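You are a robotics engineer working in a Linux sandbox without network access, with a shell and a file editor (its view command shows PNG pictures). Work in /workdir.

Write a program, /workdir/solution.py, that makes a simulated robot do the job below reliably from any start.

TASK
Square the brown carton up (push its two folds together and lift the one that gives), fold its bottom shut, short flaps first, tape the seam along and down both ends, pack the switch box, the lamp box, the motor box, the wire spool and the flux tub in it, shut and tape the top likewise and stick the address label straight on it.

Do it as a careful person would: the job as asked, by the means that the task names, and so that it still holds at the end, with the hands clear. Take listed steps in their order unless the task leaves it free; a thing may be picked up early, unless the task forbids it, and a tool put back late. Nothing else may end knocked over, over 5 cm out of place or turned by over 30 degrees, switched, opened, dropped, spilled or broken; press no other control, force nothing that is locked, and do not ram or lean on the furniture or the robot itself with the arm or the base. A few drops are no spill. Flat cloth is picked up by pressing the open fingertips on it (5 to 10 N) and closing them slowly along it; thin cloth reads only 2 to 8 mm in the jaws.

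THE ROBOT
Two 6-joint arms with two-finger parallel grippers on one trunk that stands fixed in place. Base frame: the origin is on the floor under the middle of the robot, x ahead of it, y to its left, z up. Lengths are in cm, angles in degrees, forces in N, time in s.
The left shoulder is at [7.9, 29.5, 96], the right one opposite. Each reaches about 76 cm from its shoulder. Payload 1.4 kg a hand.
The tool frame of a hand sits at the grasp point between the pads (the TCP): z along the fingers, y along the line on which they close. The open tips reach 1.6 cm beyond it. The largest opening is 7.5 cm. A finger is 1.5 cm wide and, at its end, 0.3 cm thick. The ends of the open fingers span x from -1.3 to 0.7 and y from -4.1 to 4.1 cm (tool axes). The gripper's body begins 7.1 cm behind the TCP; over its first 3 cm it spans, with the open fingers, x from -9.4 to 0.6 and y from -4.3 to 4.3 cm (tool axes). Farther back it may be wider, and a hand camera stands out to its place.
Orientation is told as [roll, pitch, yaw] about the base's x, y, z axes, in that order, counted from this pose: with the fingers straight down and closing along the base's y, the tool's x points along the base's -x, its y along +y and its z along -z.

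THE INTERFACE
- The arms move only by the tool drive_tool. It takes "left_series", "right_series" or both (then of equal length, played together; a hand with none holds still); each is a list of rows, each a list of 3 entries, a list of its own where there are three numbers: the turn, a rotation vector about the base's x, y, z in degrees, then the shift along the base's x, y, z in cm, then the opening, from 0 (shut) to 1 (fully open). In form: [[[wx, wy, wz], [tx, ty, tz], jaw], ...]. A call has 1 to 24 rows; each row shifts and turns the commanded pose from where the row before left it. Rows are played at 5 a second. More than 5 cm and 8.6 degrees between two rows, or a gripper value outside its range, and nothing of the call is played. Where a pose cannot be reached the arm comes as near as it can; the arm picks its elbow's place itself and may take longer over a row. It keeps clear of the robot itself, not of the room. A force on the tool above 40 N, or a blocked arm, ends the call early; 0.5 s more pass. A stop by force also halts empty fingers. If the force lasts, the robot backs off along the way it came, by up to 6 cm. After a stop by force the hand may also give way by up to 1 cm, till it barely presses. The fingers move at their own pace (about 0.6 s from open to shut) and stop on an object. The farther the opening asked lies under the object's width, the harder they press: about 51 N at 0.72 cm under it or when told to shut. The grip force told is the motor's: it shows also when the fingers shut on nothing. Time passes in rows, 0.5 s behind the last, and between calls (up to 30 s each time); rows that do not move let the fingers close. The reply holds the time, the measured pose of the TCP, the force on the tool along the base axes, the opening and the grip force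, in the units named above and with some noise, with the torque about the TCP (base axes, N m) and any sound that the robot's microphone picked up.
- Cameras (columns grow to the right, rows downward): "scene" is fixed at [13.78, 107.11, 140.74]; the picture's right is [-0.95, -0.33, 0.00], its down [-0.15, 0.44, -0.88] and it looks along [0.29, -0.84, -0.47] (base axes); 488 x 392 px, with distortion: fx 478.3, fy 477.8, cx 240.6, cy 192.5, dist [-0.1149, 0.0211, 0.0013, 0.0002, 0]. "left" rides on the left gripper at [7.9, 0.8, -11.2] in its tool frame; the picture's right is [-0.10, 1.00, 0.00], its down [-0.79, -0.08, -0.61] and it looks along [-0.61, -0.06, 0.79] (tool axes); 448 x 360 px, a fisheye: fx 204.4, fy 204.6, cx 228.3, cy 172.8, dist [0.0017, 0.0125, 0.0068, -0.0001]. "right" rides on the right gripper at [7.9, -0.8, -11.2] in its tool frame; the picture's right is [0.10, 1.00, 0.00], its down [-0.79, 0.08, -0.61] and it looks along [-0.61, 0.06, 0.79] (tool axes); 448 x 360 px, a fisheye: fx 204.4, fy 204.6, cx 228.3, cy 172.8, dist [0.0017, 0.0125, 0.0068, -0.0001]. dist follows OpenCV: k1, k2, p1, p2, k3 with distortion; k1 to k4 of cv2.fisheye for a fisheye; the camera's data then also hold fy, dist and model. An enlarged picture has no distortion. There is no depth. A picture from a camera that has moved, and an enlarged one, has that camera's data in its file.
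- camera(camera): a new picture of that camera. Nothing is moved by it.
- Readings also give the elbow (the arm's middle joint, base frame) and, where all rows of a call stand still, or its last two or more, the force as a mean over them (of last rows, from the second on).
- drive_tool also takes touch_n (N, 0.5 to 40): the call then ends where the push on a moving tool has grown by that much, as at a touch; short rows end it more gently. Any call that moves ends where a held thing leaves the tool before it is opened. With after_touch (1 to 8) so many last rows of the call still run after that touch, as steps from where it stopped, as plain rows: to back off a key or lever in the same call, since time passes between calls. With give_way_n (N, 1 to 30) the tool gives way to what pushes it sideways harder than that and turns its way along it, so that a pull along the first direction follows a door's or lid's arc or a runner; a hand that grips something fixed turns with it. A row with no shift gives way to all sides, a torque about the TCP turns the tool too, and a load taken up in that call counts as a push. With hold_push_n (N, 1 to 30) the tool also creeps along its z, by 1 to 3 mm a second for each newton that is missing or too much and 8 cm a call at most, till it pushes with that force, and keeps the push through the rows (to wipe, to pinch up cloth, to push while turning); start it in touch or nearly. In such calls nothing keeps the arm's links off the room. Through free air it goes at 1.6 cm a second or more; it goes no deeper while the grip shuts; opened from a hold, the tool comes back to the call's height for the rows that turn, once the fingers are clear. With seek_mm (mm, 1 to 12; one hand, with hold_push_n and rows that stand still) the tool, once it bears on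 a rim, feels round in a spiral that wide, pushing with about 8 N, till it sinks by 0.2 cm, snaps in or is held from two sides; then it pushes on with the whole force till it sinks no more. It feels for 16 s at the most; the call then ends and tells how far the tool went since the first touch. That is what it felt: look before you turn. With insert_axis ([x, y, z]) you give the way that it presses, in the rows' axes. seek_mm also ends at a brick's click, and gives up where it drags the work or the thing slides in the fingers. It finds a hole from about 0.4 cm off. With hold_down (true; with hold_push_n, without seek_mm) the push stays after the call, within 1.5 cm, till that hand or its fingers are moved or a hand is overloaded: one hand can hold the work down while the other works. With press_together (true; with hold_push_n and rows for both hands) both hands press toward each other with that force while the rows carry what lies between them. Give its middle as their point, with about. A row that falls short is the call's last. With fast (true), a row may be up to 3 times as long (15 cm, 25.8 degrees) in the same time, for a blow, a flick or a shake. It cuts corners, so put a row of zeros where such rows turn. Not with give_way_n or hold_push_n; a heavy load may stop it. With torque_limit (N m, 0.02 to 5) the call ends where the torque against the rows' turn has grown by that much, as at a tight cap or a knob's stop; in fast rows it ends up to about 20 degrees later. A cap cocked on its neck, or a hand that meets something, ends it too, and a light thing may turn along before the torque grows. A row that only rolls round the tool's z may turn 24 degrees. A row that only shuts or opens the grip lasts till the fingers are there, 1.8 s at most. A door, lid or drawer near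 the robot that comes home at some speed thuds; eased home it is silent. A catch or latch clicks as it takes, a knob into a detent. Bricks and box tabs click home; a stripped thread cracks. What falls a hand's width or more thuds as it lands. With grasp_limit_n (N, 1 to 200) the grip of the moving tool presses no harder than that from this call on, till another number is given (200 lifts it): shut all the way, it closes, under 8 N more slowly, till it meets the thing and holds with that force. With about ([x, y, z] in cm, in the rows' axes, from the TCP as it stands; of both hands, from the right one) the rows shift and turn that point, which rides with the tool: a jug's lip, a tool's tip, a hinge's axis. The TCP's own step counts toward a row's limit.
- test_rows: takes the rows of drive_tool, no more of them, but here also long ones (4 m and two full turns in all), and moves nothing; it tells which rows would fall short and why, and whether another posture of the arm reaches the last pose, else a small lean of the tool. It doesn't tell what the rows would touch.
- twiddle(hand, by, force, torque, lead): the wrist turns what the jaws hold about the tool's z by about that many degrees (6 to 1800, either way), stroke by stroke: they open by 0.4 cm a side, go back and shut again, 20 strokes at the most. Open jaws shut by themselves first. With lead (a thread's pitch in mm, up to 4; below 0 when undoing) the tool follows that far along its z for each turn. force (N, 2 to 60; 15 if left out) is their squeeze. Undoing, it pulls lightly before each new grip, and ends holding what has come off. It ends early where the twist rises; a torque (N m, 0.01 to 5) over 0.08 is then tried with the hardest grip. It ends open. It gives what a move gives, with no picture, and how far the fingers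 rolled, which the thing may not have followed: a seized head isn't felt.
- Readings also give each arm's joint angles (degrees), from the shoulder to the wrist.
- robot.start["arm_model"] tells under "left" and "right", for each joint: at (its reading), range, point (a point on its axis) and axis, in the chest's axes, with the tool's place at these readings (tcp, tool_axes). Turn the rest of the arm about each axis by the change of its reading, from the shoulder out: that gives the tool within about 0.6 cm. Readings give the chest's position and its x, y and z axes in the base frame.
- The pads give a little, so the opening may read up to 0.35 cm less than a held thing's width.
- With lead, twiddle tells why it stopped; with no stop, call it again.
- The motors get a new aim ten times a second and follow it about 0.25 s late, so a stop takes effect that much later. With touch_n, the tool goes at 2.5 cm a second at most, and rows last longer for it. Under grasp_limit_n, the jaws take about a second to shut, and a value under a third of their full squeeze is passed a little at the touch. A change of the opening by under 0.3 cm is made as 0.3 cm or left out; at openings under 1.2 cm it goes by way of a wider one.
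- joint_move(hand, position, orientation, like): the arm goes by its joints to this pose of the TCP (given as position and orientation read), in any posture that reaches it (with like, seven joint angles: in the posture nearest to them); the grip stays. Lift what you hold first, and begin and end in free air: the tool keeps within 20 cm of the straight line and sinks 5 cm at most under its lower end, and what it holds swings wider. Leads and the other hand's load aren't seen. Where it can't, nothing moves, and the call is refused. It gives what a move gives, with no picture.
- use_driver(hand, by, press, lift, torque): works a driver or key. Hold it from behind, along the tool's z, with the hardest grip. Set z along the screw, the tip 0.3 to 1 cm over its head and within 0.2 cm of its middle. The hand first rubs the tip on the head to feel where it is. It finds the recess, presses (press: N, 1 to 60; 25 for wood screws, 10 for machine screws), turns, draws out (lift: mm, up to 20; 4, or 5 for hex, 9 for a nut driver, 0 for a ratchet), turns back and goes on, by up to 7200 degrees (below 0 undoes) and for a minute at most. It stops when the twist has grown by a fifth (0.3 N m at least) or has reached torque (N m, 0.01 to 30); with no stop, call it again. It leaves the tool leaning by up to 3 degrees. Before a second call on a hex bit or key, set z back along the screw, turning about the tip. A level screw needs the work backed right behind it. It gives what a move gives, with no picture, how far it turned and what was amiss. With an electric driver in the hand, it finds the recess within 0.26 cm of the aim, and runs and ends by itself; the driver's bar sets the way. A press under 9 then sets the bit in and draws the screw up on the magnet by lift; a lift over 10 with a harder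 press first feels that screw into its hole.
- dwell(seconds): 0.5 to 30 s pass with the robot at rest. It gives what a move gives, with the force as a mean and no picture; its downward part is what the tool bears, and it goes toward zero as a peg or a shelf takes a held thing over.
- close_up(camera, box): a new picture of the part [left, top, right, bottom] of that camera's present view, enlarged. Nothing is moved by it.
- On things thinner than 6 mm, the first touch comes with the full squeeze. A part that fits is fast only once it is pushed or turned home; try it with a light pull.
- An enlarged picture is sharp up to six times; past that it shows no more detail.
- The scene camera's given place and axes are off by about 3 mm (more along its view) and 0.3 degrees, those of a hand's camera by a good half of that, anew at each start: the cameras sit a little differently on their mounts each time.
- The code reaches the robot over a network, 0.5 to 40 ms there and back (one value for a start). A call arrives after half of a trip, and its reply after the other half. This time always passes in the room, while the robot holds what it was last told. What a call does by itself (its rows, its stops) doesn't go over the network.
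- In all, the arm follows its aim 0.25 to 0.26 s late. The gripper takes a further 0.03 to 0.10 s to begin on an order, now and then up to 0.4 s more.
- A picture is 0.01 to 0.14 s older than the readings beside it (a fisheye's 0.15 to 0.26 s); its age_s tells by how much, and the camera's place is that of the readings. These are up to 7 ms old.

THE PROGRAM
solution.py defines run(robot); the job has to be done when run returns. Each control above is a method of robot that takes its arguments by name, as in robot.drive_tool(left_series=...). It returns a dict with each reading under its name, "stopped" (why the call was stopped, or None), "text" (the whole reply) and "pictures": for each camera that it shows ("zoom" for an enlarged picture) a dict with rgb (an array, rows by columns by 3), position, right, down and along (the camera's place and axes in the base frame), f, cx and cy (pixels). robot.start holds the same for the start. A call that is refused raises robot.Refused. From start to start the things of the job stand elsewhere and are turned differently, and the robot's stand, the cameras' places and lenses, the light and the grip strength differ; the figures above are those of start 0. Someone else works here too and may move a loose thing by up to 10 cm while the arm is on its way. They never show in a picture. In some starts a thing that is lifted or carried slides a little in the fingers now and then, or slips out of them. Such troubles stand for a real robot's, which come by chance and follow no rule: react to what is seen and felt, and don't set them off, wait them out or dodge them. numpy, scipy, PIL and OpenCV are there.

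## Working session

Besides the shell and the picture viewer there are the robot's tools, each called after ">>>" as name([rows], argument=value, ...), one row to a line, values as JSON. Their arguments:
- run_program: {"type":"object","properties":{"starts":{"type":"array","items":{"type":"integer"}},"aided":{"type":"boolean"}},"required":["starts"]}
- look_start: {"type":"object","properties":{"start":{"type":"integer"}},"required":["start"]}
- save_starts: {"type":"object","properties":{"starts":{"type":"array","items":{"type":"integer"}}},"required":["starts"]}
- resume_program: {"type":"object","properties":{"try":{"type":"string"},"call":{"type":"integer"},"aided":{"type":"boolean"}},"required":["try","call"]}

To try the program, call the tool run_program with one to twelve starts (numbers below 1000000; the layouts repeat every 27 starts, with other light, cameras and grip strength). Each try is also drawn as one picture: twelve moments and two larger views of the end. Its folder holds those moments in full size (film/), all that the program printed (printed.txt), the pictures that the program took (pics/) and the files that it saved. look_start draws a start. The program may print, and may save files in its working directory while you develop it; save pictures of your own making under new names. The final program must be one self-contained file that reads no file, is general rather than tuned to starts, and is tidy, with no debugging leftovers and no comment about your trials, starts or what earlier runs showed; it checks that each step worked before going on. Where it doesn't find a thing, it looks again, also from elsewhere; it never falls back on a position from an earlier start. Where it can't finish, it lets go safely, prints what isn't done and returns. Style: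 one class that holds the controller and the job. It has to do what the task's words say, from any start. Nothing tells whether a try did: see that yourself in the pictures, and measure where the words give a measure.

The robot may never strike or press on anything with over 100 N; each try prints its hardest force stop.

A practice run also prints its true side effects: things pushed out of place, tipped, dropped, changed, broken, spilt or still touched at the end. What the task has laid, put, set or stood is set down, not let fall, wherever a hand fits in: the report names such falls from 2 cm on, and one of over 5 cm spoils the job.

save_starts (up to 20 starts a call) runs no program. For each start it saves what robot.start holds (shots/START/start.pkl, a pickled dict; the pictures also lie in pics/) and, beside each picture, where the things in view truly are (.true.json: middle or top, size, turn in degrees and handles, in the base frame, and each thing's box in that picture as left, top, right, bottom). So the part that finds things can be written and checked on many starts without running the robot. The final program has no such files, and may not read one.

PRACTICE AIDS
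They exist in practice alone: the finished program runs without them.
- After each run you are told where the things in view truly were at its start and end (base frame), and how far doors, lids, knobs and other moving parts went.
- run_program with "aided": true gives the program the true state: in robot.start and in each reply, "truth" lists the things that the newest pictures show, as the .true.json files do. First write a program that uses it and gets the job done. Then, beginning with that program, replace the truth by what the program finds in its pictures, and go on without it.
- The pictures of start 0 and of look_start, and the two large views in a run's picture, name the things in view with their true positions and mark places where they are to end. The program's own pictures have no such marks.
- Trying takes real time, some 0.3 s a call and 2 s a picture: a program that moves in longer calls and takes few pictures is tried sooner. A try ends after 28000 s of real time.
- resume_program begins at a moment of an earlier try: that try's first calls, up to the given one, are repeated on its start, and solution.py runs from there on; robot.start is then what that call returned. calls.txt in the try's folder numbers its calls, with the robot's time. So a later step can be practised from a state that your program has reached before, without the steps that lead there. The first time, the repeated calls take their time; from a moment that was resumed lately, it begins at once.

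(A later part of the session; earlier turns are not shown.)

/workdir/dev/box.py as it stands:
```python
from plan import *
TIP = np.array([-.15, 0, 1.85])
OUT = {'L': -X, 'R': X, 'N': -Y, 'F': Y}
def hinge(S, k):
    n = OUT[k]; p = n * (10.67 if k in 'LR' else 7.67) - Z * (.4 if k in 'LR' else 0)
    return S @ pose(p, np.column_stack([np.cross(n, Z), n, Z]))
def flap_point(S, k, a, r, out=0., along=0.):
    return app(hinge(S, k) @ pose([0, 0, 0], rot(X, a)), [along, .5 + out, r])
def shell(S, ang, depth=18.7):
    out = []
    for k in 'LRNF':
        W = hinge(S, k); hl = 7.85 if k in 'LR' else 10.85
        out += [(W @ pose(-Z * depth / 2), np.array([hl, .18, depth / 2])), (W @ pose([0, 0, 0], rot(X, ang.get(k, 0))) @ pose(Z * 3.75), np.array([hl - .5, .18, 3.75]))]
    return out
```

```bash
cd /workdir; cat dev/job.py
```

```text
from tbot import *
def parts(b): return {t['name'].replace('brown carton','').strip(): t for t in b.now.get('truth', []) if t['name'].startswith('brown carton')}
def shear(b):
    w = [180 - v['now'] if 'back' in k else v['now'] for k, v in parts(b).items() if k.endswith('wall')]
    return w[0] if w else 90.0
def carton(b):
    """true pose of the wall box: x to the right wall, y to the front wall, z to the top"""
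    t = parts(b); th = np.radians(shear(b)); A = []; B = []; s = np.array([np.cos(th), -np.sin(th), 0]) * 7.5
    mid = {'front': -s + Y * .17, 'back': s - Y * .17, 'left': -X * 10.67, 'right': X * 10.67}
    for k, v in t.items():
        w = k.split()
        if k == '': A.append(mid['front']); B.append(v['centre'])
        elif k.endswith('wall'):
            A.append(mid[w[0]]); B.append(v['centre'])
        elif k.endswith('flap'):
            A.append(mid[w[0]] + Z * (5.6 if w[0] in ('front', 'back') else 5.2) * (1 if w[1] == 'top' else -1)); B.append(v['pivot'])
    A = np.array(A); B = np.array(B); R = Rot.align_vectors(B - B.mean(0), A - A.mean(0))[0].as_matrix()
    T = pose(B.mean(0) - R @ A.mean(0), R); e = np.abs(app(T, A) - B).max()
    if e > .3 or len(A) < 4: print('carton fit', len(A), e)
    return T
def report(b, tag=''):
    try:
        C = carton(b); s = '%s x%s z%s' % (C[:3, 3].round(1), C[:3, 0].round(2), C[:3, 2].round(2))
    except Exception as e: s = '?'
    print('#%d' % b.n, tag, s, 'w%.0f' % shear(b), ' '.join('%s=%.0f' % (''.join(w[0] for w in k.split()[:2]), v['now']) for k, v in sorted(parts(b).items()) if k.endswith('flap')), b.now['stopped'] or '', *sounds(b))
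TIP = np.array([-.15, 0, 1.85])
def side_pose(h, p, al, phi, yaw):
    sg = SIDE[h]; a = np.radians(al); z = np.array([0, -sg * np.sin(a), -np.cos(a)]); x = np.array([0, -sg * np.cos(a), np.sin(a)])
    return tip(p, rot(Z, yaw) @ rot(Y, phi) @ np.column_stack([x, np.cross(z, x), z]), (.3, 0, 1.85))
def tumble(b, goal, F=6, up=1.0):
    C = carton(b); ax = C[:3, 0] * np.sign(C[1, 0]); yaw = np.degrees(np.arctan2(ax[1], ax[0])) - 90; c = C[:3, 3]
    def low(R): return max(np.abs(R[2, 1]) * 7.85 + np.abs(R[2, 2]) * e for e in [5.95 if (closed and R[2, 2] > 0) else 13.1])
    closed = all(v['now'] > 70 for k, v in parts(b).items() if 'bottom' in k)
    def hands(s, gap, f, lift=0):
        yw = yaw * (1 - s); R = rot(Z, yw) @ rot(Y, 90 * s) @ rot(Z, -yaw); Rc = R @ C[:3, :3]
        p = np.r_[c[:2] * (1 - s) + np.array(goal) * s, 74 + low(Rc) + lift] + R @ Z * up; a = R @ ax
        L = side_pose('left', p + a * (10.85 + gap), 48, -62 + 90 * s, yw)
        Rr = tip(p - a * (10.85 + gap), rot(Z, yw) @ rot(Y, -50 + 55 * s) @ rpy(40, 0, 0), TIP)
        return loaded('left', L, -a * f, p + a * 10.85), loaded('right', Rr, a * f, p - a * 10.85)
    def go(*ks, **kw):
        w = [hands(*k) for k in ks]; b.mv(left=[a for a, _ in w], right=[a for _, a in w], verbose=False, **kw)
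    L, R = hands(0, 3, 0); b.sw(left=shifted(L, [0, 3, 8]), right=shifted(R, [0, -3, 8]), jaws={'left': .85, 'right': 0}, verbose=False)
    go((0, 2.5, 0)); report(b, 'beside')
    go((0, 0, 0), (0, 0, F), step=1, hold=1); report(b, 'squeezed'); b.show()
    go(*[(s, 0, F, 1.2) for s in np.linspace(0, .5, 7)], step=1.5, turn=4); report(b, 'half'); b.see(c, 55)
    go(*[(s, 0, F, 1.2) for s in np.linspace(.5, 1, 7)[1:]], step=1.5, turn=4); report(b, 'turned')
    go((1, 0, F, -.5), step=.7, hold=1); report(b, 'down'); b.show()
    go((1, 0, 0, -.3), (1, 3, 0), step=1); report(b, 'free')
    L, R = hands(1, 5, 0); b.mv(left=shifted(L, [-3, 0, 6]), right=shifted(R, [-3, 0, 6]), verbose=False)
def pivot(b, at, way, F=7, roll=58, loud=True):
    """squeeze the short walls at (forward, up) from the middle; way: list of (dx, z, pitch)"""
    C = carton(b); ax = C[:3, 0] * np.sign(C[1, 0]); yaw = np.degrees(np.arctan2(ax[1], ax[0])) - 90; c = C[:3, 3]; f = rot(Z, yaw) @ X
    p0 = c + f * at[0] + Z * at[1]
    def hands(p, pitch, gap, F):
        out = []
        for h in H:
            sg = SIDE[h]; q = p + ax * sg * (10.85 + gap)
            out.append(loaded(h, tip(q, rot(Z, yaw) @ rot(Y, pitch) @ rpy(-sg * roll, 0, 0), TIP), -sg * ax * F + Z * .5 * (F > 0), q))
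        return out
    def go(*ks, **kw):
        w = [hands(*k) for k in ks]; b.mv(left=[a for a, _ in w], right=[a for _, a in w], verbose=False, **kw)
    def tell(tag):
        report(b, tag)
        if loud: print('      tips', *[app(inv(carton(b)), app(b.tat(h), TIP)).round(1) for h in H])
    pt = way[0][2]; L, R = hands(p0, pt, 3, 0); b.sw(left=shifted(L, [0, 0, 8]), right=shifted(R, [0, 0, 8]), jaws={'left': 0, 'right': 0}, verbose=False)
    go((p0, pt, 2.5, 0)); go((p0, pt, 0, 0), (p0, pt, 0, F), step=1); tell('squeezed')
    for dx, z, pt in way:
        p = np.r_[(p0 + f * dx)[:2], 74 + z]; go((p, pt, 0, F), step=1.2, turn=4); tell('%.0f %.1f' % (dx, z))
    go((p, pt, 0, 0), (p, pt, 3, 0), step=1); tell('free')
    go((p + Z * 5 - f * 3, pt - 10, 7, 0))
def stand(b, goal, yaw1=45, length=13.1):
    """pinch the upper long flap of the lying carton and stand it up"""
    C = carton(b); ax = C[:3, 0] * np.sign(C[1, 0]); yaw = np.degrees(np.arctan2(ax[1], ax[0])) - 90; c = C[:3, 3]
    K = pose([c[0], c[1], 74 + 7.85], rot(Z, yaw)); R = tool(rot(Z, -28) @ X, Z); P = np.array([-11, -1, 7.67])
    g = lambda dn, back=0: pose(P - rot(Y, dn) @ X * back, rot(Y, dn) @ R)
    transit(b, 'right', pose([34, -24, 96], rpy(0, -20, 0))); transit(b, 'left', K @ g(22, 6), jaw=.7)
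    b.mv(left=K @ g(22), step=1.5, verbose=False); report(b, 'at flap'); b.show(hands=['left']); b.grip('left', 0); report(b, 'pinched')
    def at(s, lift):
        Rr = rot(Z, yaw + (yaw1 - yaw) * s) @ rot(Y, 90 * s); z = 74 + 7.85 * np.cos(np.radians(90 * s)) + length * np.sin(np.radians(90 * s)) + lift
        return pose(np.r_[c[:2] + (np.array(goal) - c[:2]) * s, z], Rr) @ g(22 * (1 - s))
    for a in (0, .33, .66):
        b.mv(left=[at(s, 3 * s) for s in np.linspace(a, a + .34, 5)[1:]], verbose=False); report(b, 'lift %.1f' % a)
    b.see([goal[0], goal[1], 88], 55)
    b.mv(left=at(1, 0), step=.7, hold=1); report(b, 'down'); b.grip('left', .7, verbose=False); report(b, 'open')
    T = b.tcmd('left'); b.mv(left=shifted(T, -T[:3, 2] * 6), verbose=False); report(b, 'off')
from plan import *
def plates(b):
    """boxes of the carton's walls and flaps, from the truth"""
    C = carton(b); t = parts(b); th = np.radians(shear(b)); s = np.array([np.cos(th), -np.sin(th), 0]); out = []
    for name, mid, along, hl in (('front', -s * 7.67, X, 10.85), ('back', s * 7.67, -X, 10.85), ('left', -X * 10.67, -s, 7.85), ('right', X * 10.67, s, 7.85)):
        n = np.cross(Z, along); W = C @ pose(mid, np.column_stack([along, n, Z])); out.append((W, np.array([hl, .18, 5.6])))
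        for end, e in (('top', 1), ('bottom', -1)):
            k = '%s %s flap' % (name, end); a = b.truth.get('brown carton ' + k, {}).get('now', 0)
            out.append((W @ pose(Z * e * (5.6 if hl > 10 else 5.2), rot(X, e * a)) @ pose(Z * e * 3.75), np.array([hl - .6, .18, 3.75])))
    return out
def scene_boxes(b):
    out = list(FIXED)
    for n, up in (('order tray', 4.3), ('blue tape gun', 5.9), ('label feeder', 7.6)):
        if n in b.truth and not (n == 'blue tape gun' and getattr(b, 'gun', None) is not None):
            t = b.truth[n]; out.append((pose([t['centre'][0], t['centre'][1], 74], rot(Z, t['yaw'])), np.array([t['size'][0] / 2, t['size'][1] / 2, up])))
    return out
GUN_BALLS = np.array([(x, -1.85, 0, 1.8) for x in (-14, -11, -8, -5, -2)] + [(3.6 + 2.4 * np.cos(a), .95 + 2.4 * np.sin(a), z, 3) for a in np.arange(6) * 1.047 for z in (0,)] + [(x, y, z, 1.4) for x, y in ((14.1, -5), (12.5, -3.3), (10, -3.5)) for z in (-1.6, 1.4)])
def my_balls(b, h):
    B = hand_balls(h, b.jaw[h] * 7.5)
    if h == 'right' and getattr(b, 'gun', None) is not None: B = np.vstack([B, np.c_[app(inv(b.gun), GUN_BALLS[:, :3]), GUN_BALLS[:, 3]]])
    return B
def gap_of(b, h, boxes=None):
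    o = H[1 - H.index(h)]; other = hull(o, ik(o, b.tat(o))[0], my_balls(b, o)); boxes = scene_boxes(b) + (plates(b) if boxes is None else boxes); B = my_balls(b, h)
    return lambda Q: gaps(h, Q, B, boxes, other)
def transit(b, h, T, jaw=None, boxes=None, wrap=None):
    if jaw is not None: b.jaw[h] = jaw
    a = ik(h, b.tat(h))[0]; q, m = ik(h, T); gap = gap_of(b, h, boxes); t0 = time.time()
    way = route(h, a, q, gap) if m > 0 else None
    if way is None: raise RuntimeError('no route %s margin %.0f q %s gaps %s' % (h, m, q.round(0), gap(np.array([a, q]))))
    poses = [chain(h, p + (r - p) * s)[1] for p, r in zip(way, way[1:]) for s in np.linspace(0, 1, int(np.abs(r - p).max() / 4) + 2)[1:]]
    b.mv(**{h: [wrap(P) for P in poses] if wrap else poses}, step=4.5, turn=8, verbose=False)
    if len(way) > 2: print('   route', h, len(way), '%.1fs' % (time.time() - t0))
def rim(b):
    """frame at the middle of the upper rim: x along the seam to the right end, z up; the names of the flaps at -x, +x, -y, +y; their hinge frames"""
    C = carton(b); e = np.sign(C[2, 2]); x = C[:3, 0] * np.sign(C[0, 0] - C[1, 0]); x = unit(x * [1, 1, 0]); S = pose(C[:3, 3] + Z * 5.6, np.column_stack([x, np.cross(Z, x), Z]))
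    th = np.radians(shear(b)); s = np.array([np.cos(th), -np.sin(th), 0]); F = {}
    for name, mid, along in (('front', -s * 7.67, X), ('back', s * 7.67, -X), ('left', -X * 10.67, -s), ('right', X * 10.67, s)):
        p = app(C, mid) + Z * (5.6 if name in ('front', 'back') else 5.2); n = C[:3, :3] @ np.cross(Z, along); n = unit(n * np.sign(n @ (p - C[:3, 3])) * [1, 1, 0]); l = app(inv(S), p)
        key = ('L' if l[0] < 0 else 'R') if name in ('left', 'right') else ('N' if l[1] < 0 else 'F')
        F[key] = ('brown carton %s %s flap' % (name, 'top' if e > 0 else 'bottom'), p - n * .17, n)
    return S, F
def on_flap(F, a, r, out=0.):
    t = np.radians(a); _, p, n = F
    return p + r * (Z * np.cos(t) - n * np.sin(t)) + (.35 + out) * (n * np.cos(t) + Z * np.sin(t))
def with_angles(b, **kw):
    """boxes of the carton with these flaps at these angles, a little further in"""
    S, F = rim(b); keep = {k: b.truth.get(F[k][0], {}) for k in kw}
    for k, a in kw.items(): b.truth[F[k][0]] = {'now': a}
    out = plates(b)
    for k in kw: b.truth[F[k][0]] = keep[k]
    return out
def free_gap(b, h, boxes, w=0, other=False):
    B = hand_balls(h, w); B = B[B[:, 2] < 0]; boxes = scene_boxes(b) + boxes; o = H[1 - H.index(h)]
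    O = hull(o, ik(o, b.tat(o))[0], my_balls(b, o)) if other else None
    return lambda Q: gaps(h, Q, B, boxes, O)
def fold_pair(b, keys, upto, r=6.0, steps=(20, 40, 60)):
    S, F = rim(b); R = {}
    for h, k in zip(H, keys):
        an = [0, upto / 2, upto]; n = F[k][2]
        R[h] = choose(h, [on_flap(F[k], a, r, 2 * (a == 0)) for a in an], [free_gap(b, h, with_angles(b, **{j: a + 12 for j in keys})) for a in an], like=lambda Rs: -3 * np.abs(Rs[:, :, 2] @ n + .45))
    for h, k in zip(H, keys): transit(b, h, tip(on_flap(F[k], 0, r, 2.5), R[h], TIP), jaw=0)
    def go(an):
        b.mv(**{h: [tip(on_flap(F[k], a, r, .3), R[h], TIP) for a in an] for h, k in zip(H, keys)}, step=1, verbose=False)
    a0 = 0
    for a in list(steps) + [upto]:
        go(np.linspace(a0, a, 3)); a0 = a; report(b, 'fold %d' % a); print('      ', *[b.F(h) for h in H], *[(app(b.tat(h), TIP) - on_flap(F[k], a, r, .3)).round(1) for h, k in zip(H, keys)])
    b.see(S[:3, 3], 45)
    go(np.linspace(upto, 20, 8)); report(b, 'back')
    b.mv(**{h: shifted(b.tcmd(h), F[k][2] * 4 + Z * 2) for h, k in zip(H, keys)}, verbose=False); report(b, 'off')
def fold_one(b, h, k, steps, r=6.0, rs=None, lean=-.3):
    S, F = rim(b); n = F[k][2]; upto = steps[-1]; an = [0, upto / 2, upto]
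    R = choose(h, [on_flap(F[k], a, r, 2 * (a == 0)) for a in an], [free_gap(b, h, with_angles(b, **{k: a + 12}), other=True) for a in an], like=lambda Rs: -2 * np.abs(Rs[:, :, 2] @ n - lean))
    transit(b, h, tip(on_flap(F[k], 0, r, 2.5), R, TIP), jaw=0)
    def go(an):
        b.mv(**{h: [tip(on_flap(F[k], a, r, 0), R, TIP) for a in an]}, step=1, verbose=False)
    a0 = 0
    for a in steps:
        go(np.linspace(a0, a, 3)); a0 = a; report(b, 'fold %d' % a); print('      ', b.F(h), (app(b.tat(h), TIP) - on_flap(F[k], a, r, 0)).round(1))
    b.see(S[:3, 3], 45)
    go(np.linspace(upto, 60, 5)); report(b, 'back')
    b.mv(**{h: shifted(b.tcmd(h), -R[:, 2] * 4 + Z * 4)}, verbose=False); report(b, 'off'); b.see(S[:3, 3], 45); report(b, 'off')
def lean_pose(n, lam, side=0):
    """fingers pointing inward and down, flare inward"""
    l = np.radians(lam); z = -n * np.sin(l) - Z * np.cos(l); x = n * np.cos(l) - Z * np.sin(l)
    return rot(n, side) @ np.column_stack([x, np.cross(z, x), z])
def flap_normal(F, a):
    t = np.radians(a); return F[2] * np.cos(t) + Z * np.sin(t)
def fold_both(b, keys, Rs, steps, r=6.0, f=2.5):
    S, F = rim(b); RR = dict(zip(H, Rs)); R = lambda h, a: blend(pose(Z, RR[h][0]), pose(Z, RR[h][1]), np.clip((a - 30) / 60, 0, 1))[:3, :3]
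    for h, k in zip(H, keys):
        print(h, [(round(float(gap_of(b, h, with_angles(b, **{k: a + 15}))(ik(h, tip(on_flap(F[k], a, r, 1), R(h, a), TIP))[0])), 1), round(ik(h, tip(on_flap(F[k], a, r), R(h, a), TIP))[1])) for a in (0, 45, 90, 110)])
    for h, k in zip(H, keys): transit(b, h, tip(on_flap(F[k], 0, r, 2), R(h, 0), TIP), jaw=0)
    def go(an, f):
        b.mv(**{h: [loaded(h, tip(on_flap(F[k], a, r), R(h, a), TIP), -f * flap_normal(F[k], a), on_flap(F[k], a, r)) for a in an] for h, k in zip(H, keys)}, step=1, verbose=False)
    a0 = 0; go([0], 0); report(b, 'touch')
    for a in steps:
        go(np.linspace(a0, a, 3), f); a0 = a; report(b, 'fold %d' % a); print('      ', *[b.F(h) for h in H], *[(app(b.tat(h), TIP) - on_flap(F[k], a, r)).round(1) for h, k in zip(H, keys)])
    b.see(S[:3, 3], 45)
    go(np.linspace(a0, 60, 5), 0); report(b, 'back')
    b.mv(**{h: shifted(b.tcmd(h), -R(h, 0)[:, 2] * 5) for h, k in zip(H, keys)}, verbose=False); report(b, 'off'); b.see(S[:3, 3], 45); report(b, 'off')
def zx(z, x):
    z = unit(z); y = unit(np.cross(z, x)); return np.column_stack([np.cross(y, z), y, z])
import box
from box import hinge, flap_point, shell
def turned(R0, R1, s): return rmat(np.clip(s, 0, 1) * rvec(R1 @ R0.T)) @ R0
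def tip_at(b, h): return app(b.tat(h), TIP)
def fold(b, S, spec, angles_, r=6.2, f=2., most=7., say=True):
    """spec: hand -> (flap, along, orientation(a))"""
    bias = {h: np.array([0, -f, 0.]) for h in spec}; a0 = angles_[0]
    for a in angles_[1:]:
        def at(h, a):
            k, along, R = spec[h]; p = flap_point(S, k, a, r, 0, along); W = hinge(S, k)[:3, :3] @ rot(X, a)
            return loaded(h, tip(p, R(a), TIP), W @ bias[h], p)
        b.mv(**{h: [at(h, x) for x in np.linspace(a0, a, 3)[1:]] for h in spec}, step=1, verbose=False); a0 = a; txt = ''
        for h, (k, along, R) in spec.items():
            e = (hinge(S, k)[:3, :3] @ rot(X, a)).T @ (flap_point(S, k, a, r, 0, along) - tip_at(b, h))
            bias[h] = np.clip(bias[h] + 1.6 * e, [-3, -most, -3], [3, 1, 3]); txt += ' %s e%s f%s' % (h[0], e.round(1), bias[h].round(1))
< truncated lines 203-206 >
... keys, zxs):
    K = [S[:3, :3] @ zx(*k) for k in zxs]
    def R(a):
        s = np.interp(a, keys, range(len(keys))); i = min(int(s), len(keys) - 2); return turned(K[i], K[i + 1], s - i)
    return R
SHORT = {'left': [([0.73, 0.08, -0.67], [-0.68, -0.01, -0.74]), ([0.63, -0.02, -0.77], [-0.77, 0.01, -0.63]), ([0.12, -0.18, -0.98], [-0.99, 0.1, -0.14])],
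         'right': [([-0.17, 0.62, -0.77], [0.08, -0.8, -0.6]), ([-0.45, 0.45, -0.77], [0.1, -0.86, -0.5]), ([-0.05, 0.28, -0.95], [0.83, -0.5, -0.2])]}
def fold2(b, S, spec, seq, r=5.8, f=2., most=7., say=True):
    """spec: hand -> (flap, along, orientation(a)); seq: pairs of angles"""
    bias = {h: np.array([0, -f, 0.]) for h in spec}
    for p0, p1 in zip(seq, seq[1:]):
        def at(h, a):
            k, along, R = spec[h]; p = flap_point(S, k, a, r, 0, along); W = hinge(S, k)[:3, :3] @ rot(X, a)
            return loaded(h, tip(p, R(a), TIP), W @ bias[h], p)
        b.mv(**{h: [at(h, x) for x in np.linspace(a0, a, 4)[1:]] for h, a0, a in zip(spec, p0, p1)}, step=1, verbose=False); txt = ''
        for (h, (k, along, R)), a in zip(spec.items(), p1):
            e = (hinge(S, k)[:3, :3] @ rot(X, a)).T @ (flap_point(S, k, a, r, 0, along) - tip_at(b, h))
            bias[h] = np.clip(bias[h] + 1.6 * e, [-3, -most, -3], [3, 0, 3]); txt += ' %s e%s f%s' % (h[0], e.round(1), bias[h].round(1))
        if say: report(b, 'fold %s' % (p1,)); print('       ', txt)
def take_gun(b, g):
    G = gun_pose(b); T = G @ g
    transit(b, 'right', shifted(T, [0, 0, 8]), jaw=.7); b.mv(right=T, step=1.5, verbose=False); settle(b, 'right', T)
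    b.grip('right', 0, verbose=False); b.gun = inv(G) @ b.tat('right')
    b.mv(right=gun_cmd(shifted(G, [0, 0, 7]), b.gun), step=1.5, verbose=False)
def put_gun(b, G):
    g = b.gun; b.mv(right=gun_cmd(shifted(G, [0, 0, 7]), g), verbose=False); b.mv(right=G @ g, step=1, verbose=False); b.grip('right', .7, verbose=False); b.gun = None; b.rel('right', [0, 0, 8], verbose=False)
def tape_way(S, down=5.5, b0=-25, b1=58, half=10.85, top=.2):
    """roller places, the face normal and the lean along the seam, from the right end to the left"""
    out = []; e = S[:3, 0]; P = lambda x, z: app(S, [x, 0, z + top])
    for z in np.linspace(-down, 0, 4): out.append((P(half + 1.2, z), e, b0))
    for a in (30, 60): t = np.radians(a); out.append((P(half + 1.2 * np.cos(t), 1.2 * np.sin(t)), e * np.cos(t) + Z * np.sin(t), b0))
    for x in np.linspace(half, -half, 12): out.append((P(x, 1.2), Z, np.interp(-x, [-6, half - 1], [b0, b1])))
    for a in (30, 60): t = np.radians(a); out.append((P(-half - 1.2 * np.sin(t), 1.2 * np.cos(t)), -e * np.sin(t) + Z * np.cos(t), b1))
    for z in np.linspace(0, -down, 4): out.append((P(-half - 1.2, z), -e, b1))
    return out
def hold_pose(S, x, z, lam=35): return tip(app(S, [x, 0, z]), lean_pose(-S[:3, 0], lam), TIP)
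def hold_down(b, S, x=-7.5, f=13):
    transit(b, 'left', hold_pose(S, x, 7.5), jaw=.8)
    for z, w, ff in ((4.3, .8, 0), (2.5, .65, f * .4), (1, .5, f * .8), (.2, .42, f), (.2, .42, f)):
        T = hold_pose(S, x, z); b.mv(left=loaded('left', T, -Z * ff, app(T, TIP)), jaws={'left': w}, step=1, verbose=False); report(b, 'hold'); print('     ', app(inv(S), tip_at(b, 'left')), b.F('left'))
def roller_at(b): return app(b.tat('right') @ inv(b.gun), ROLLER)
def roll_to(b, x, z, be, fx=0, fz=0, step=.8, y=0):
    S = b.memo['S']; p = app(S, [x, y, z]); f = S[:3, :3] @ [fx, 0, fz]
    b.mv(right=gun_cmd(gun_at(p, -S[:3, 0], Z, be), b.gun, f), step=step, turn=4, verbose=False)
    G = inv(S) @ b.tat('right') @ inv(b.gun)
    print('#%d' % b.n, (x, z, be, fx, fz), app(G, ROLLER).round(1), 'be %.0f' % np.degrees(np.arctan2(G[0, 0], -G[2, 0])), 'ax', G[:3, 2].round(2), b.F('right'), b.now['stopped'] or '', *sounds(b))
def flip(b, px=-2.5, pz=-4.6, F=6, way=None):
    S, _ = rim(b); K = shifted(S, -Z * 5.6); e = S[:3, 0]; n = S[:3, 1]; p0 = app(K, [px, 0, pz]); R = {}; off = {}
    slab = [(K, np.array([16, 7.85, 18]))]
    pts = [p0 + e * dx + Z * (z - (pz + 13.1)) for dx, z in way]
    for h in H:
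        sg = SIDE[h]; P = [p + sg * n * 7.85 for p in [p0] + pts[::2]]; B = hand_balls(h, 0); B = B[B[:, 2] < -1]
        R[h] = choose(h, P, [lambda Q: gaps(h, Q, B, scene_boxes(b) + slab)] * len(P), like=lambda Rs: -3 * sg * Rs[:, :, 2] @ n, Rs=leanings(80, 10))
        transit(b, h, tip(P[0] + sg * n * 3, R[h], TIP), jaw=0)
    bias = {h: np.zeros(3) for h in H}
    def go(ps, gap, F, tag=''):
        b.mv(**{h: [loaded(h, tip(p + SIDE[h] * n * (8.1 + gap), R[h], TIP), -SIDE[h] * n * F + bias[h], p + SIDE[h] * n * 8.1) for p in ps] for h in H}, step=1, verbose=False)
        C = carton(b); a = np.degrees(np.arctan2(-C[:3, 2] @ e, -C[2, 2])); txt = ''
        for h in H:
            d = ps[-1] + SIDE[h] * n * 8.1 - tip_at(b, h); txt += ' e%s on%s' % ((S[:3, :3].T @ d).round(1), app(inv(C), tip_at(b, h)).round(1))
            if F: bias[h] = np.clip(bias[h] + (d - n * (d @ n)) * 1.2, -2, 2)
        print('#%d' % b.n, tag, 'angle %.0f' % a, C[:3, 3].round(1), txt, *sounds(b))
    go([p0], .7, 0, 'near'); go([p0], 0, F / 2); go([p0], 0, F, 'squeezed')
    for p, w in zip(pts, way): go([p], 0, F, str(w))
    b.see(K[:3, 3], 50)
    go([pts[-1]], 0, 0, 'loose'); go([pts[-1]], 3, 0, 'free')
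def heading(yaw, head, dn, roll):
    return tool(rot(Z, yaw + head) @ rot(Y, dn) @ X, Z) @ rot(Z, roll)
def tilt_of(b, S):
    C = carton(b); return np.degrees(np.arctan2(-C[:3, 2] @ S[:3, 1], -C[2, 2]))
def tip_over(b, F=4., foot=-9.35, dyaw=0., lead=(13.3, 16.7)):
    S, _ = rim(b); yaw = np.degrees(np.arctan2(S[1, 0], S[0, 0])); G = pose([S[0, 3], S[1, 3], 74], rot(Z, yaw))
    R = {'left': heading(yaw, -60, 26, 180), 'right': heading(yaw, 70, 42, 330)}; at = {'left': (0, lead[0]), 'right': (-15.7, lead[1])}
    def K(th): s = min(th / 48, 1); return G @ pose([0, 0, 0], rot(Z, dyaw * s)) @ pose([0, 7.85 + (foot - 7.85) * s, 0], rot(X, -th))
    def pin(h, th, gap, f):
        k = K(th); n = k[:3, 1] * SIDE[h]; p = app(k, [0, *at[h]]) + n * (.3 + gap); return loaded(h, tip(p, R[h], TIP), -n * f, p)
    def tell(tag):
        C = carton(b); print('#%d' % b.n, tag, 'tilt %.0f' % tilt_of(b, S), app(inv(G), C[:3, 3]).round(1), 'yaw %.0f' % np.degrees(np.arctan(C[1, 0] / C[0, 0])), *[app(inv(C), tip_at(b, h)).round(1) for h in H], b.now['stopped'] or '', *sounds(b))
    for h in H: transit(b, h, pin(h, 0, 2.5, 0), jaw=0)
    b.mv(**{h: pin(h, 0, 0, 0) for h in H}, step=1, verbose=False); tell('touch')
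    a0 = 0
    for a in (0, 8, 16, 24, 32, 40, 48, 54):
        b.mv(**{h: [pin(h, x, 0, F if a < 50 else 0) for x in np.linspace(a0, a, 3)[1:]] for h in H}, step=1, verbose=False); tell(a); a0 = a
    b.see(G[:3, 3] + Z * 10, 55)
    b.mv(right=shifted(b.tcmd('right'), -G[:3, 1] * 4 + Z * 4), verbose=False); tell('right off')
    for a in (60, 66, 72, 78, 84, 90):
        E = app(K(a), [0, 0, 18.7]); back = np.interp(a, [54, 84, 90], [4.5, 2, -1.5]); p = E + R['left'][:, 2] * back - Z * (.8 + .25 * back); p[2] = max(p[2], 75.6)
        b.mv(left=tip(p, R['left'], TIP), step=.8, verbose=False); tell(a); print('      ', p.round(1), tip_at(b, 'left').round(1), b.F('left'))
    b.see(G[:3, 3] + Z * 10, 55)
def upright(b, goal, yaw1, along=0, off=45, dn=22, length=5.95):
    C = carton(b); o = C[:3, 2]; yaw = np.degrees(np.arctan2(o[1], o[0])) + 90; c = C[:2, 3]; print('lying', c, yaw)
    def K(s, lift=0):
        a = 90 * s; z = 74 + 7.85 * np.cos(np.radians(a)) + length * np.sin(np.radians(a)) + lift
        return pose(np.r_[c + (np.array(goal) - c) * s, z], rot(Z, yaw + (yaw1 - yaw) * s) @ rot(X, 90 - a))
    R = tool([np.sin(np.radians(off)), 0, -np.cos(np.radians(off))], Y); P = np.array([along, 7.67, 13.1 - 1.3])
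    def g(s, back=0): Rr = rot(X, -dn * (1 - s)) @ R; return pose(P - Rr[:, 2] * back, Rr)
    transit(b, 'right', pose([34, -28, 96], rpy(0, -20, 0))); transit(b, 'left', K(0) @ g(0, 6), jaw=.7)
    b.mv(left=K(0) @ g(0), step=1.5, verbose=False); report(b, 'at flap'); b.show(hands=['left']); b.grip('left', 0); report(b, 'pinched')
    for a in (0, .33, .66):
        b.mv(left=[K(s, 2 * s) @ g(s) for s in np.linspace(a, a + .34, 5)[1:]], verbose=False); report(b, 'lift %.1f' % a)
    b.see([goal[0], goal[1], 88], 55)
    b.mv(left=K(1) @ g(1), step=.7, hold=1); report(b, 'down'); b.grip('left', .5, verbose=False); report(b, 'open')
    T = b.tcmd('left'); b.mv(left=shifted(T, -T[:3, 2] * 5), verbose=False); report(b, 'off')
def spread(b, S, upto=85, r=6.0):
    spec = {}
    for h, k in zip(H, 'LR'):
        an = [0, -upto / 2, -upto]; P = [flap_point(S, k, a, r, -1 - (a == 0)) for a in an]
        spec[h] = (k, choose(h, P, [free_gap(b, h, shell(S, {k: a - 10}, 11.1)) for a in an], like=lambda Rs: -2 * np.abs(Rs[:, 2, 2] + .85)))
        print('     in S', zx(*(S[:3, :3].T @ spec[h][1]).T[[2, 0]]).T[[2, 0]].round(2).tolist())
    for h, (k, R) in spec.items(): transit(b, h, tip(flap_point(S, k, 0, r + 3.5, -2.5), R, TIP), jaw=0)
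    b.mv(**{h: tip(flap_point(S, k, 0, r, -2), R, TIP) for h, (k, R) in spec.items()}, verbose=False)
    bias = {h: np.array([0, 2., 0]) for h in H}; a0 = 0
    for a in (0, -10, -22, -36, -52, -68, -upto):
        def at(h, a):
            k, R = spec[h]; p = flap_point(S, k, a, r, -1); return loaded(h, tip(p, R, TIP), hinge(S, k)[:3, :3] @ rot(X, a) @ bias[h], p)
        b.mv(**{h: [at(h, x) for x in np.linspace(a0, a, 4)[1:]] for h in H}, step=1, verbose=False); a0 = a; txt = ''
        for h, (k, R) in spec.items():
            e = (hinge(S, k)[:3, :3] @ rot(X, a)).T @ (flap_point(S, k, a, r, -1) - tip_at(b, h))
            bias[h] = np.clip(bias[h] + 1.6 * e, [-3, 0, -3], [3, 7, 3]); txt += ' %s e%s f%s' % (h[0], e.round(1), bias[h].round(1))
        report(b, 'spread %d' % a); print('       ', txt)
    b.see(S[:3, 3], 55)
    b.mv(**{h: [tip(flap_point(S, k, a, r, o), R, TIP) for a, o in ((-60, -1), (-35, -1.5), (-20, -3))] for h, (k, R) in spec.items()}, step=1.5, verbose=False); report(b, 'back')
    b.mv(**{h: shifted(b.tcmd(h), Z * 4) for h in H}, verbose=False); report(b, 'off')
LONG = {'left': ('F', -2, zx([.6, -.45, -.62], [-.7, -.1, -.6])), 'right': ('N', -1, zx([.2, .7, -.7], [-.3, -.6, -.7]))}
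def short_flaps(b, S, start=0):
    spec = {h: (k, 0, keyed(S, [20, 115, 160], SHORT[h])) for h, k in zip(H, 'LR')}
    if start:
        P = lambda h, d, z: tip(app(hinge(S, spec[h][0]), [0, d, z]), spec[h][2](0), TIP)
        for h in H: transit(b, h, P(h, 8, 5.3), jaw=0)
        for d, z in ((7, 4.3), (4.5, 4.5), (2.5, 5.3)): b.mv(**{h: P(h, d, z) for h in H}, step=1, verbose=False); report(b, 'gather')
    else: ready(b, S, spec, r=5.8)
    fold2(b, S, spec, [(a, a) for a in (0, 8, 18, 30, 45, 60, 78, 96, 115)] + [(115, 135), (115, 150), (115, 162), (115, 162), (115, 120), (135, 120), (150, 120), (162, 120), (162, 120), (120, 115)])
    fold2(b, S, spec, [(120, 115), (60, 60)], f=0, say=False); report(b, 'short done')
    b.mv(**{h: shifted(b.tcmd(h), -spec[h][2](60)[:, 2] * 5) for h in H}, verbose=False)
def long_flaps(b, S):
    spec = {h: (k, al, lambda a, R=R: S[:3, :3] @ R) for h, (k, al, R) in LONG.items()}
    ready(b, S, spec)
    fold2(b, S, spec, [(a, a) for a in (0, 10, 22, 36, 50, 65, 80, 92, 98, 98)], r=6, most=9)
    fold2(b, S, spec, [(96, 96), (60, 60), (30, 30)], f=0, say=False)
    b.mv(**{h: shifted(b.tcmd(h), -spec[h][2](0)[:, 2] * 5) for h in H}, verbose=False); report(b, 'long done')
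def tape(b):
    g = b.gun; b.memo['S'] = S = rim(b)[0]; u = -S[:3, 0]
    hold_down(b, S); b.memo['S'] = S = rim(b)[0]
    transit(b, 'right', gun_at(app(S, [14.5, 0, -5]), u, Z, -20) @ g, wrap=lambda P: gun_cmd(P @ inv(g), g))
    for k in ((12.6, -5.3, -20, 0, 0), (12.05, -5.3, -20, -6, 0), (12.05, -3, -20, -6, 0), (12.05, -.7, -20, -6, 0), (12.6, .6, -20, -1, 0), (12, 1.6, -20, 0, 0), (10.3, 1.5, -20, 0, -1), (10.3, 1.3, -20, 0, -7), (7, 1.3, -20, 0, -7), (4, 1.3, -20, 0, -7), (.5, 1.3, -20, 0, -7)): roll_to(b, *k)
    report(b); b.see(S[:3, 3], 40)
    T = hold_pose(S, -8, 0); b.mv(left=[T, shifted(T, Z * 3)], step=1, verbose=False); report(b, 'left up')
    b.memo['S'] = S = rim(b)[0]
    R2 = S[:3, :3] @ zx([.43, -.75, -.5], [-.77, -.6, .22]); P = lambda y, z: tip(app(S, [-1, y, z]), R2, TIP)
    transit(b, 'left', P(6.5, 3), jaw=0)
    b.mv(left=loaded('left', P(5.7, .1), -Z * 14, app(S, [-1, 5.7, 0])), step=1, verbose=False); report(b, 'hold2'); b.memo['S'] = S = rim(b)[0]
    for k in ((-2, 1.3, -5, 0, -7), (-5, 1.3, 15, 0, -7), (-8, 1.3, 30, 0, -7), (-10.2, 1.3, 45, 0, -6), (-11.2, 1.3, 48, 0, -2), (-13, 1, 50, 0, 0), (-13, -1, 52, 0, 0), (-12.1, -1, 52, 5, 0), (-12.1, -3, 52, 5, 0), (-12.1, -5.6, 52, 5, 0)): roll_to(b, *k)
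    report(b)
    for be in (44, 36, 28, 20):
        roll_to(b, -12.1, -5.6, be, 5, 0)
        if 'snap' in b.now['text']: break
    roll_to(b, -16, -5, be, 0, 0); b.mv(left=[P(5.7, .1), P(6.5, 4)], verbose=False); roll_to(b, -17, 4, be, 0, 0, step=2); report(b, 'taped'); b.see(S[:3, 3], 40)
def tape2(b):
    S = b.memo['S']
    for k in ((12.05, -.5, -20, -3, 0), (12.05, 2.0, -20, -2, 0), (9.2, 2.0, -20, 0, 0), (9.2, 1.3, -20, 0, -3), (9.2, 1.3, -20, 0, -7), (6.5, 1.3, -20, 0, -7), (4, 1.3, -20, 0, -7), (.5, 1.3, -20, 0, -7)): roll_to(b, *k)
    report(b); b.see(S[:3, 3], 40)
    T = hold_pose(S, -8, 0); b.mv(left=[T, shifted(T, Z * 3)], step=1, verbose=False); report(b, 'left up')
    b.memo['S'] = S = rim(b)[0]
    R2 = S[:3, :3] @ zx([.35, -.65, -.67], [-.32, .59, -.74]); P = lambda y, z: tip(app(S, [-1, y, z]), R2, TIP)
    print('gaps', gap_of(b, 'left', [])(ik('left', P(5.7, .5))[0]))
    transit(b, 'left', P(6.5, 3), jaw=0)
    b.mv(left=loaded('left', P(5.7, .5), -Z * 14, app(S, [-1, 5.7, 0])), step=1, verbose=False); report(b, 'hold2'); b.memo['S'] = S = rim(b)[0]
    for k in ((-2, 1.3, -5, 0, -7), (-5, 1.3, 15, 0, -7), (-8, 1.3, 30, 0, -7), (-10.2, 1.3, 45, 0, -6), (-11.2, 1.3, 48, 0, -2), (-13, 1, 50, 0, 0), (-13, -1, 52, 0, 0), (-12.1, -1, 52, 5, 0), (-12.1, -3, 52, 5, 0), (-12.1, -5.6, 52, 5, 0)): roll_to(b, *k); print('        gap', gap_of(b, 'right', [])(ik('right', b.tat('right'))[0]))
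    report(b)
    for be in (44, 36, 28, 20):
        roll_to(b, -12.1, -5.6, be, 5, 0)
        if 'snap' in b.now['text']: break
    roll_to(b, -12.3, -5.6, be, 0, 0); roll_to(b, -16, -5.6, be, 0, 0); b.mv(left=[P(5.7, .5), P(6.5, 4)], verbose=False); roll_to(b, -17, 4, be, 0, 0, step=2); report(b, 'taped'); b.see(S[:3, 3], 40)
def label_grip(phi, th, psi=0, back=0, deep=1.5):
    R = rot(Y, th) @ rot(X, psi) @ tool(rot(Z, phi) @ X, -Z); p = np.array([-4.5, 0, 0.]) + rot(Y, th) @ X * deep
    return pose(p - R @ (TIP + [0, 0, back]), R)
def lab(b, tag=''):
    t = b.truth['address label']; print('#%d' % b.n, tag, t['centre'], t['size'], t['yaw'], t['tilt'], t['foot_top_z'], b.F('right'), b.now['right_width'], b.now['stopped'] or '', *sounds(b))
```

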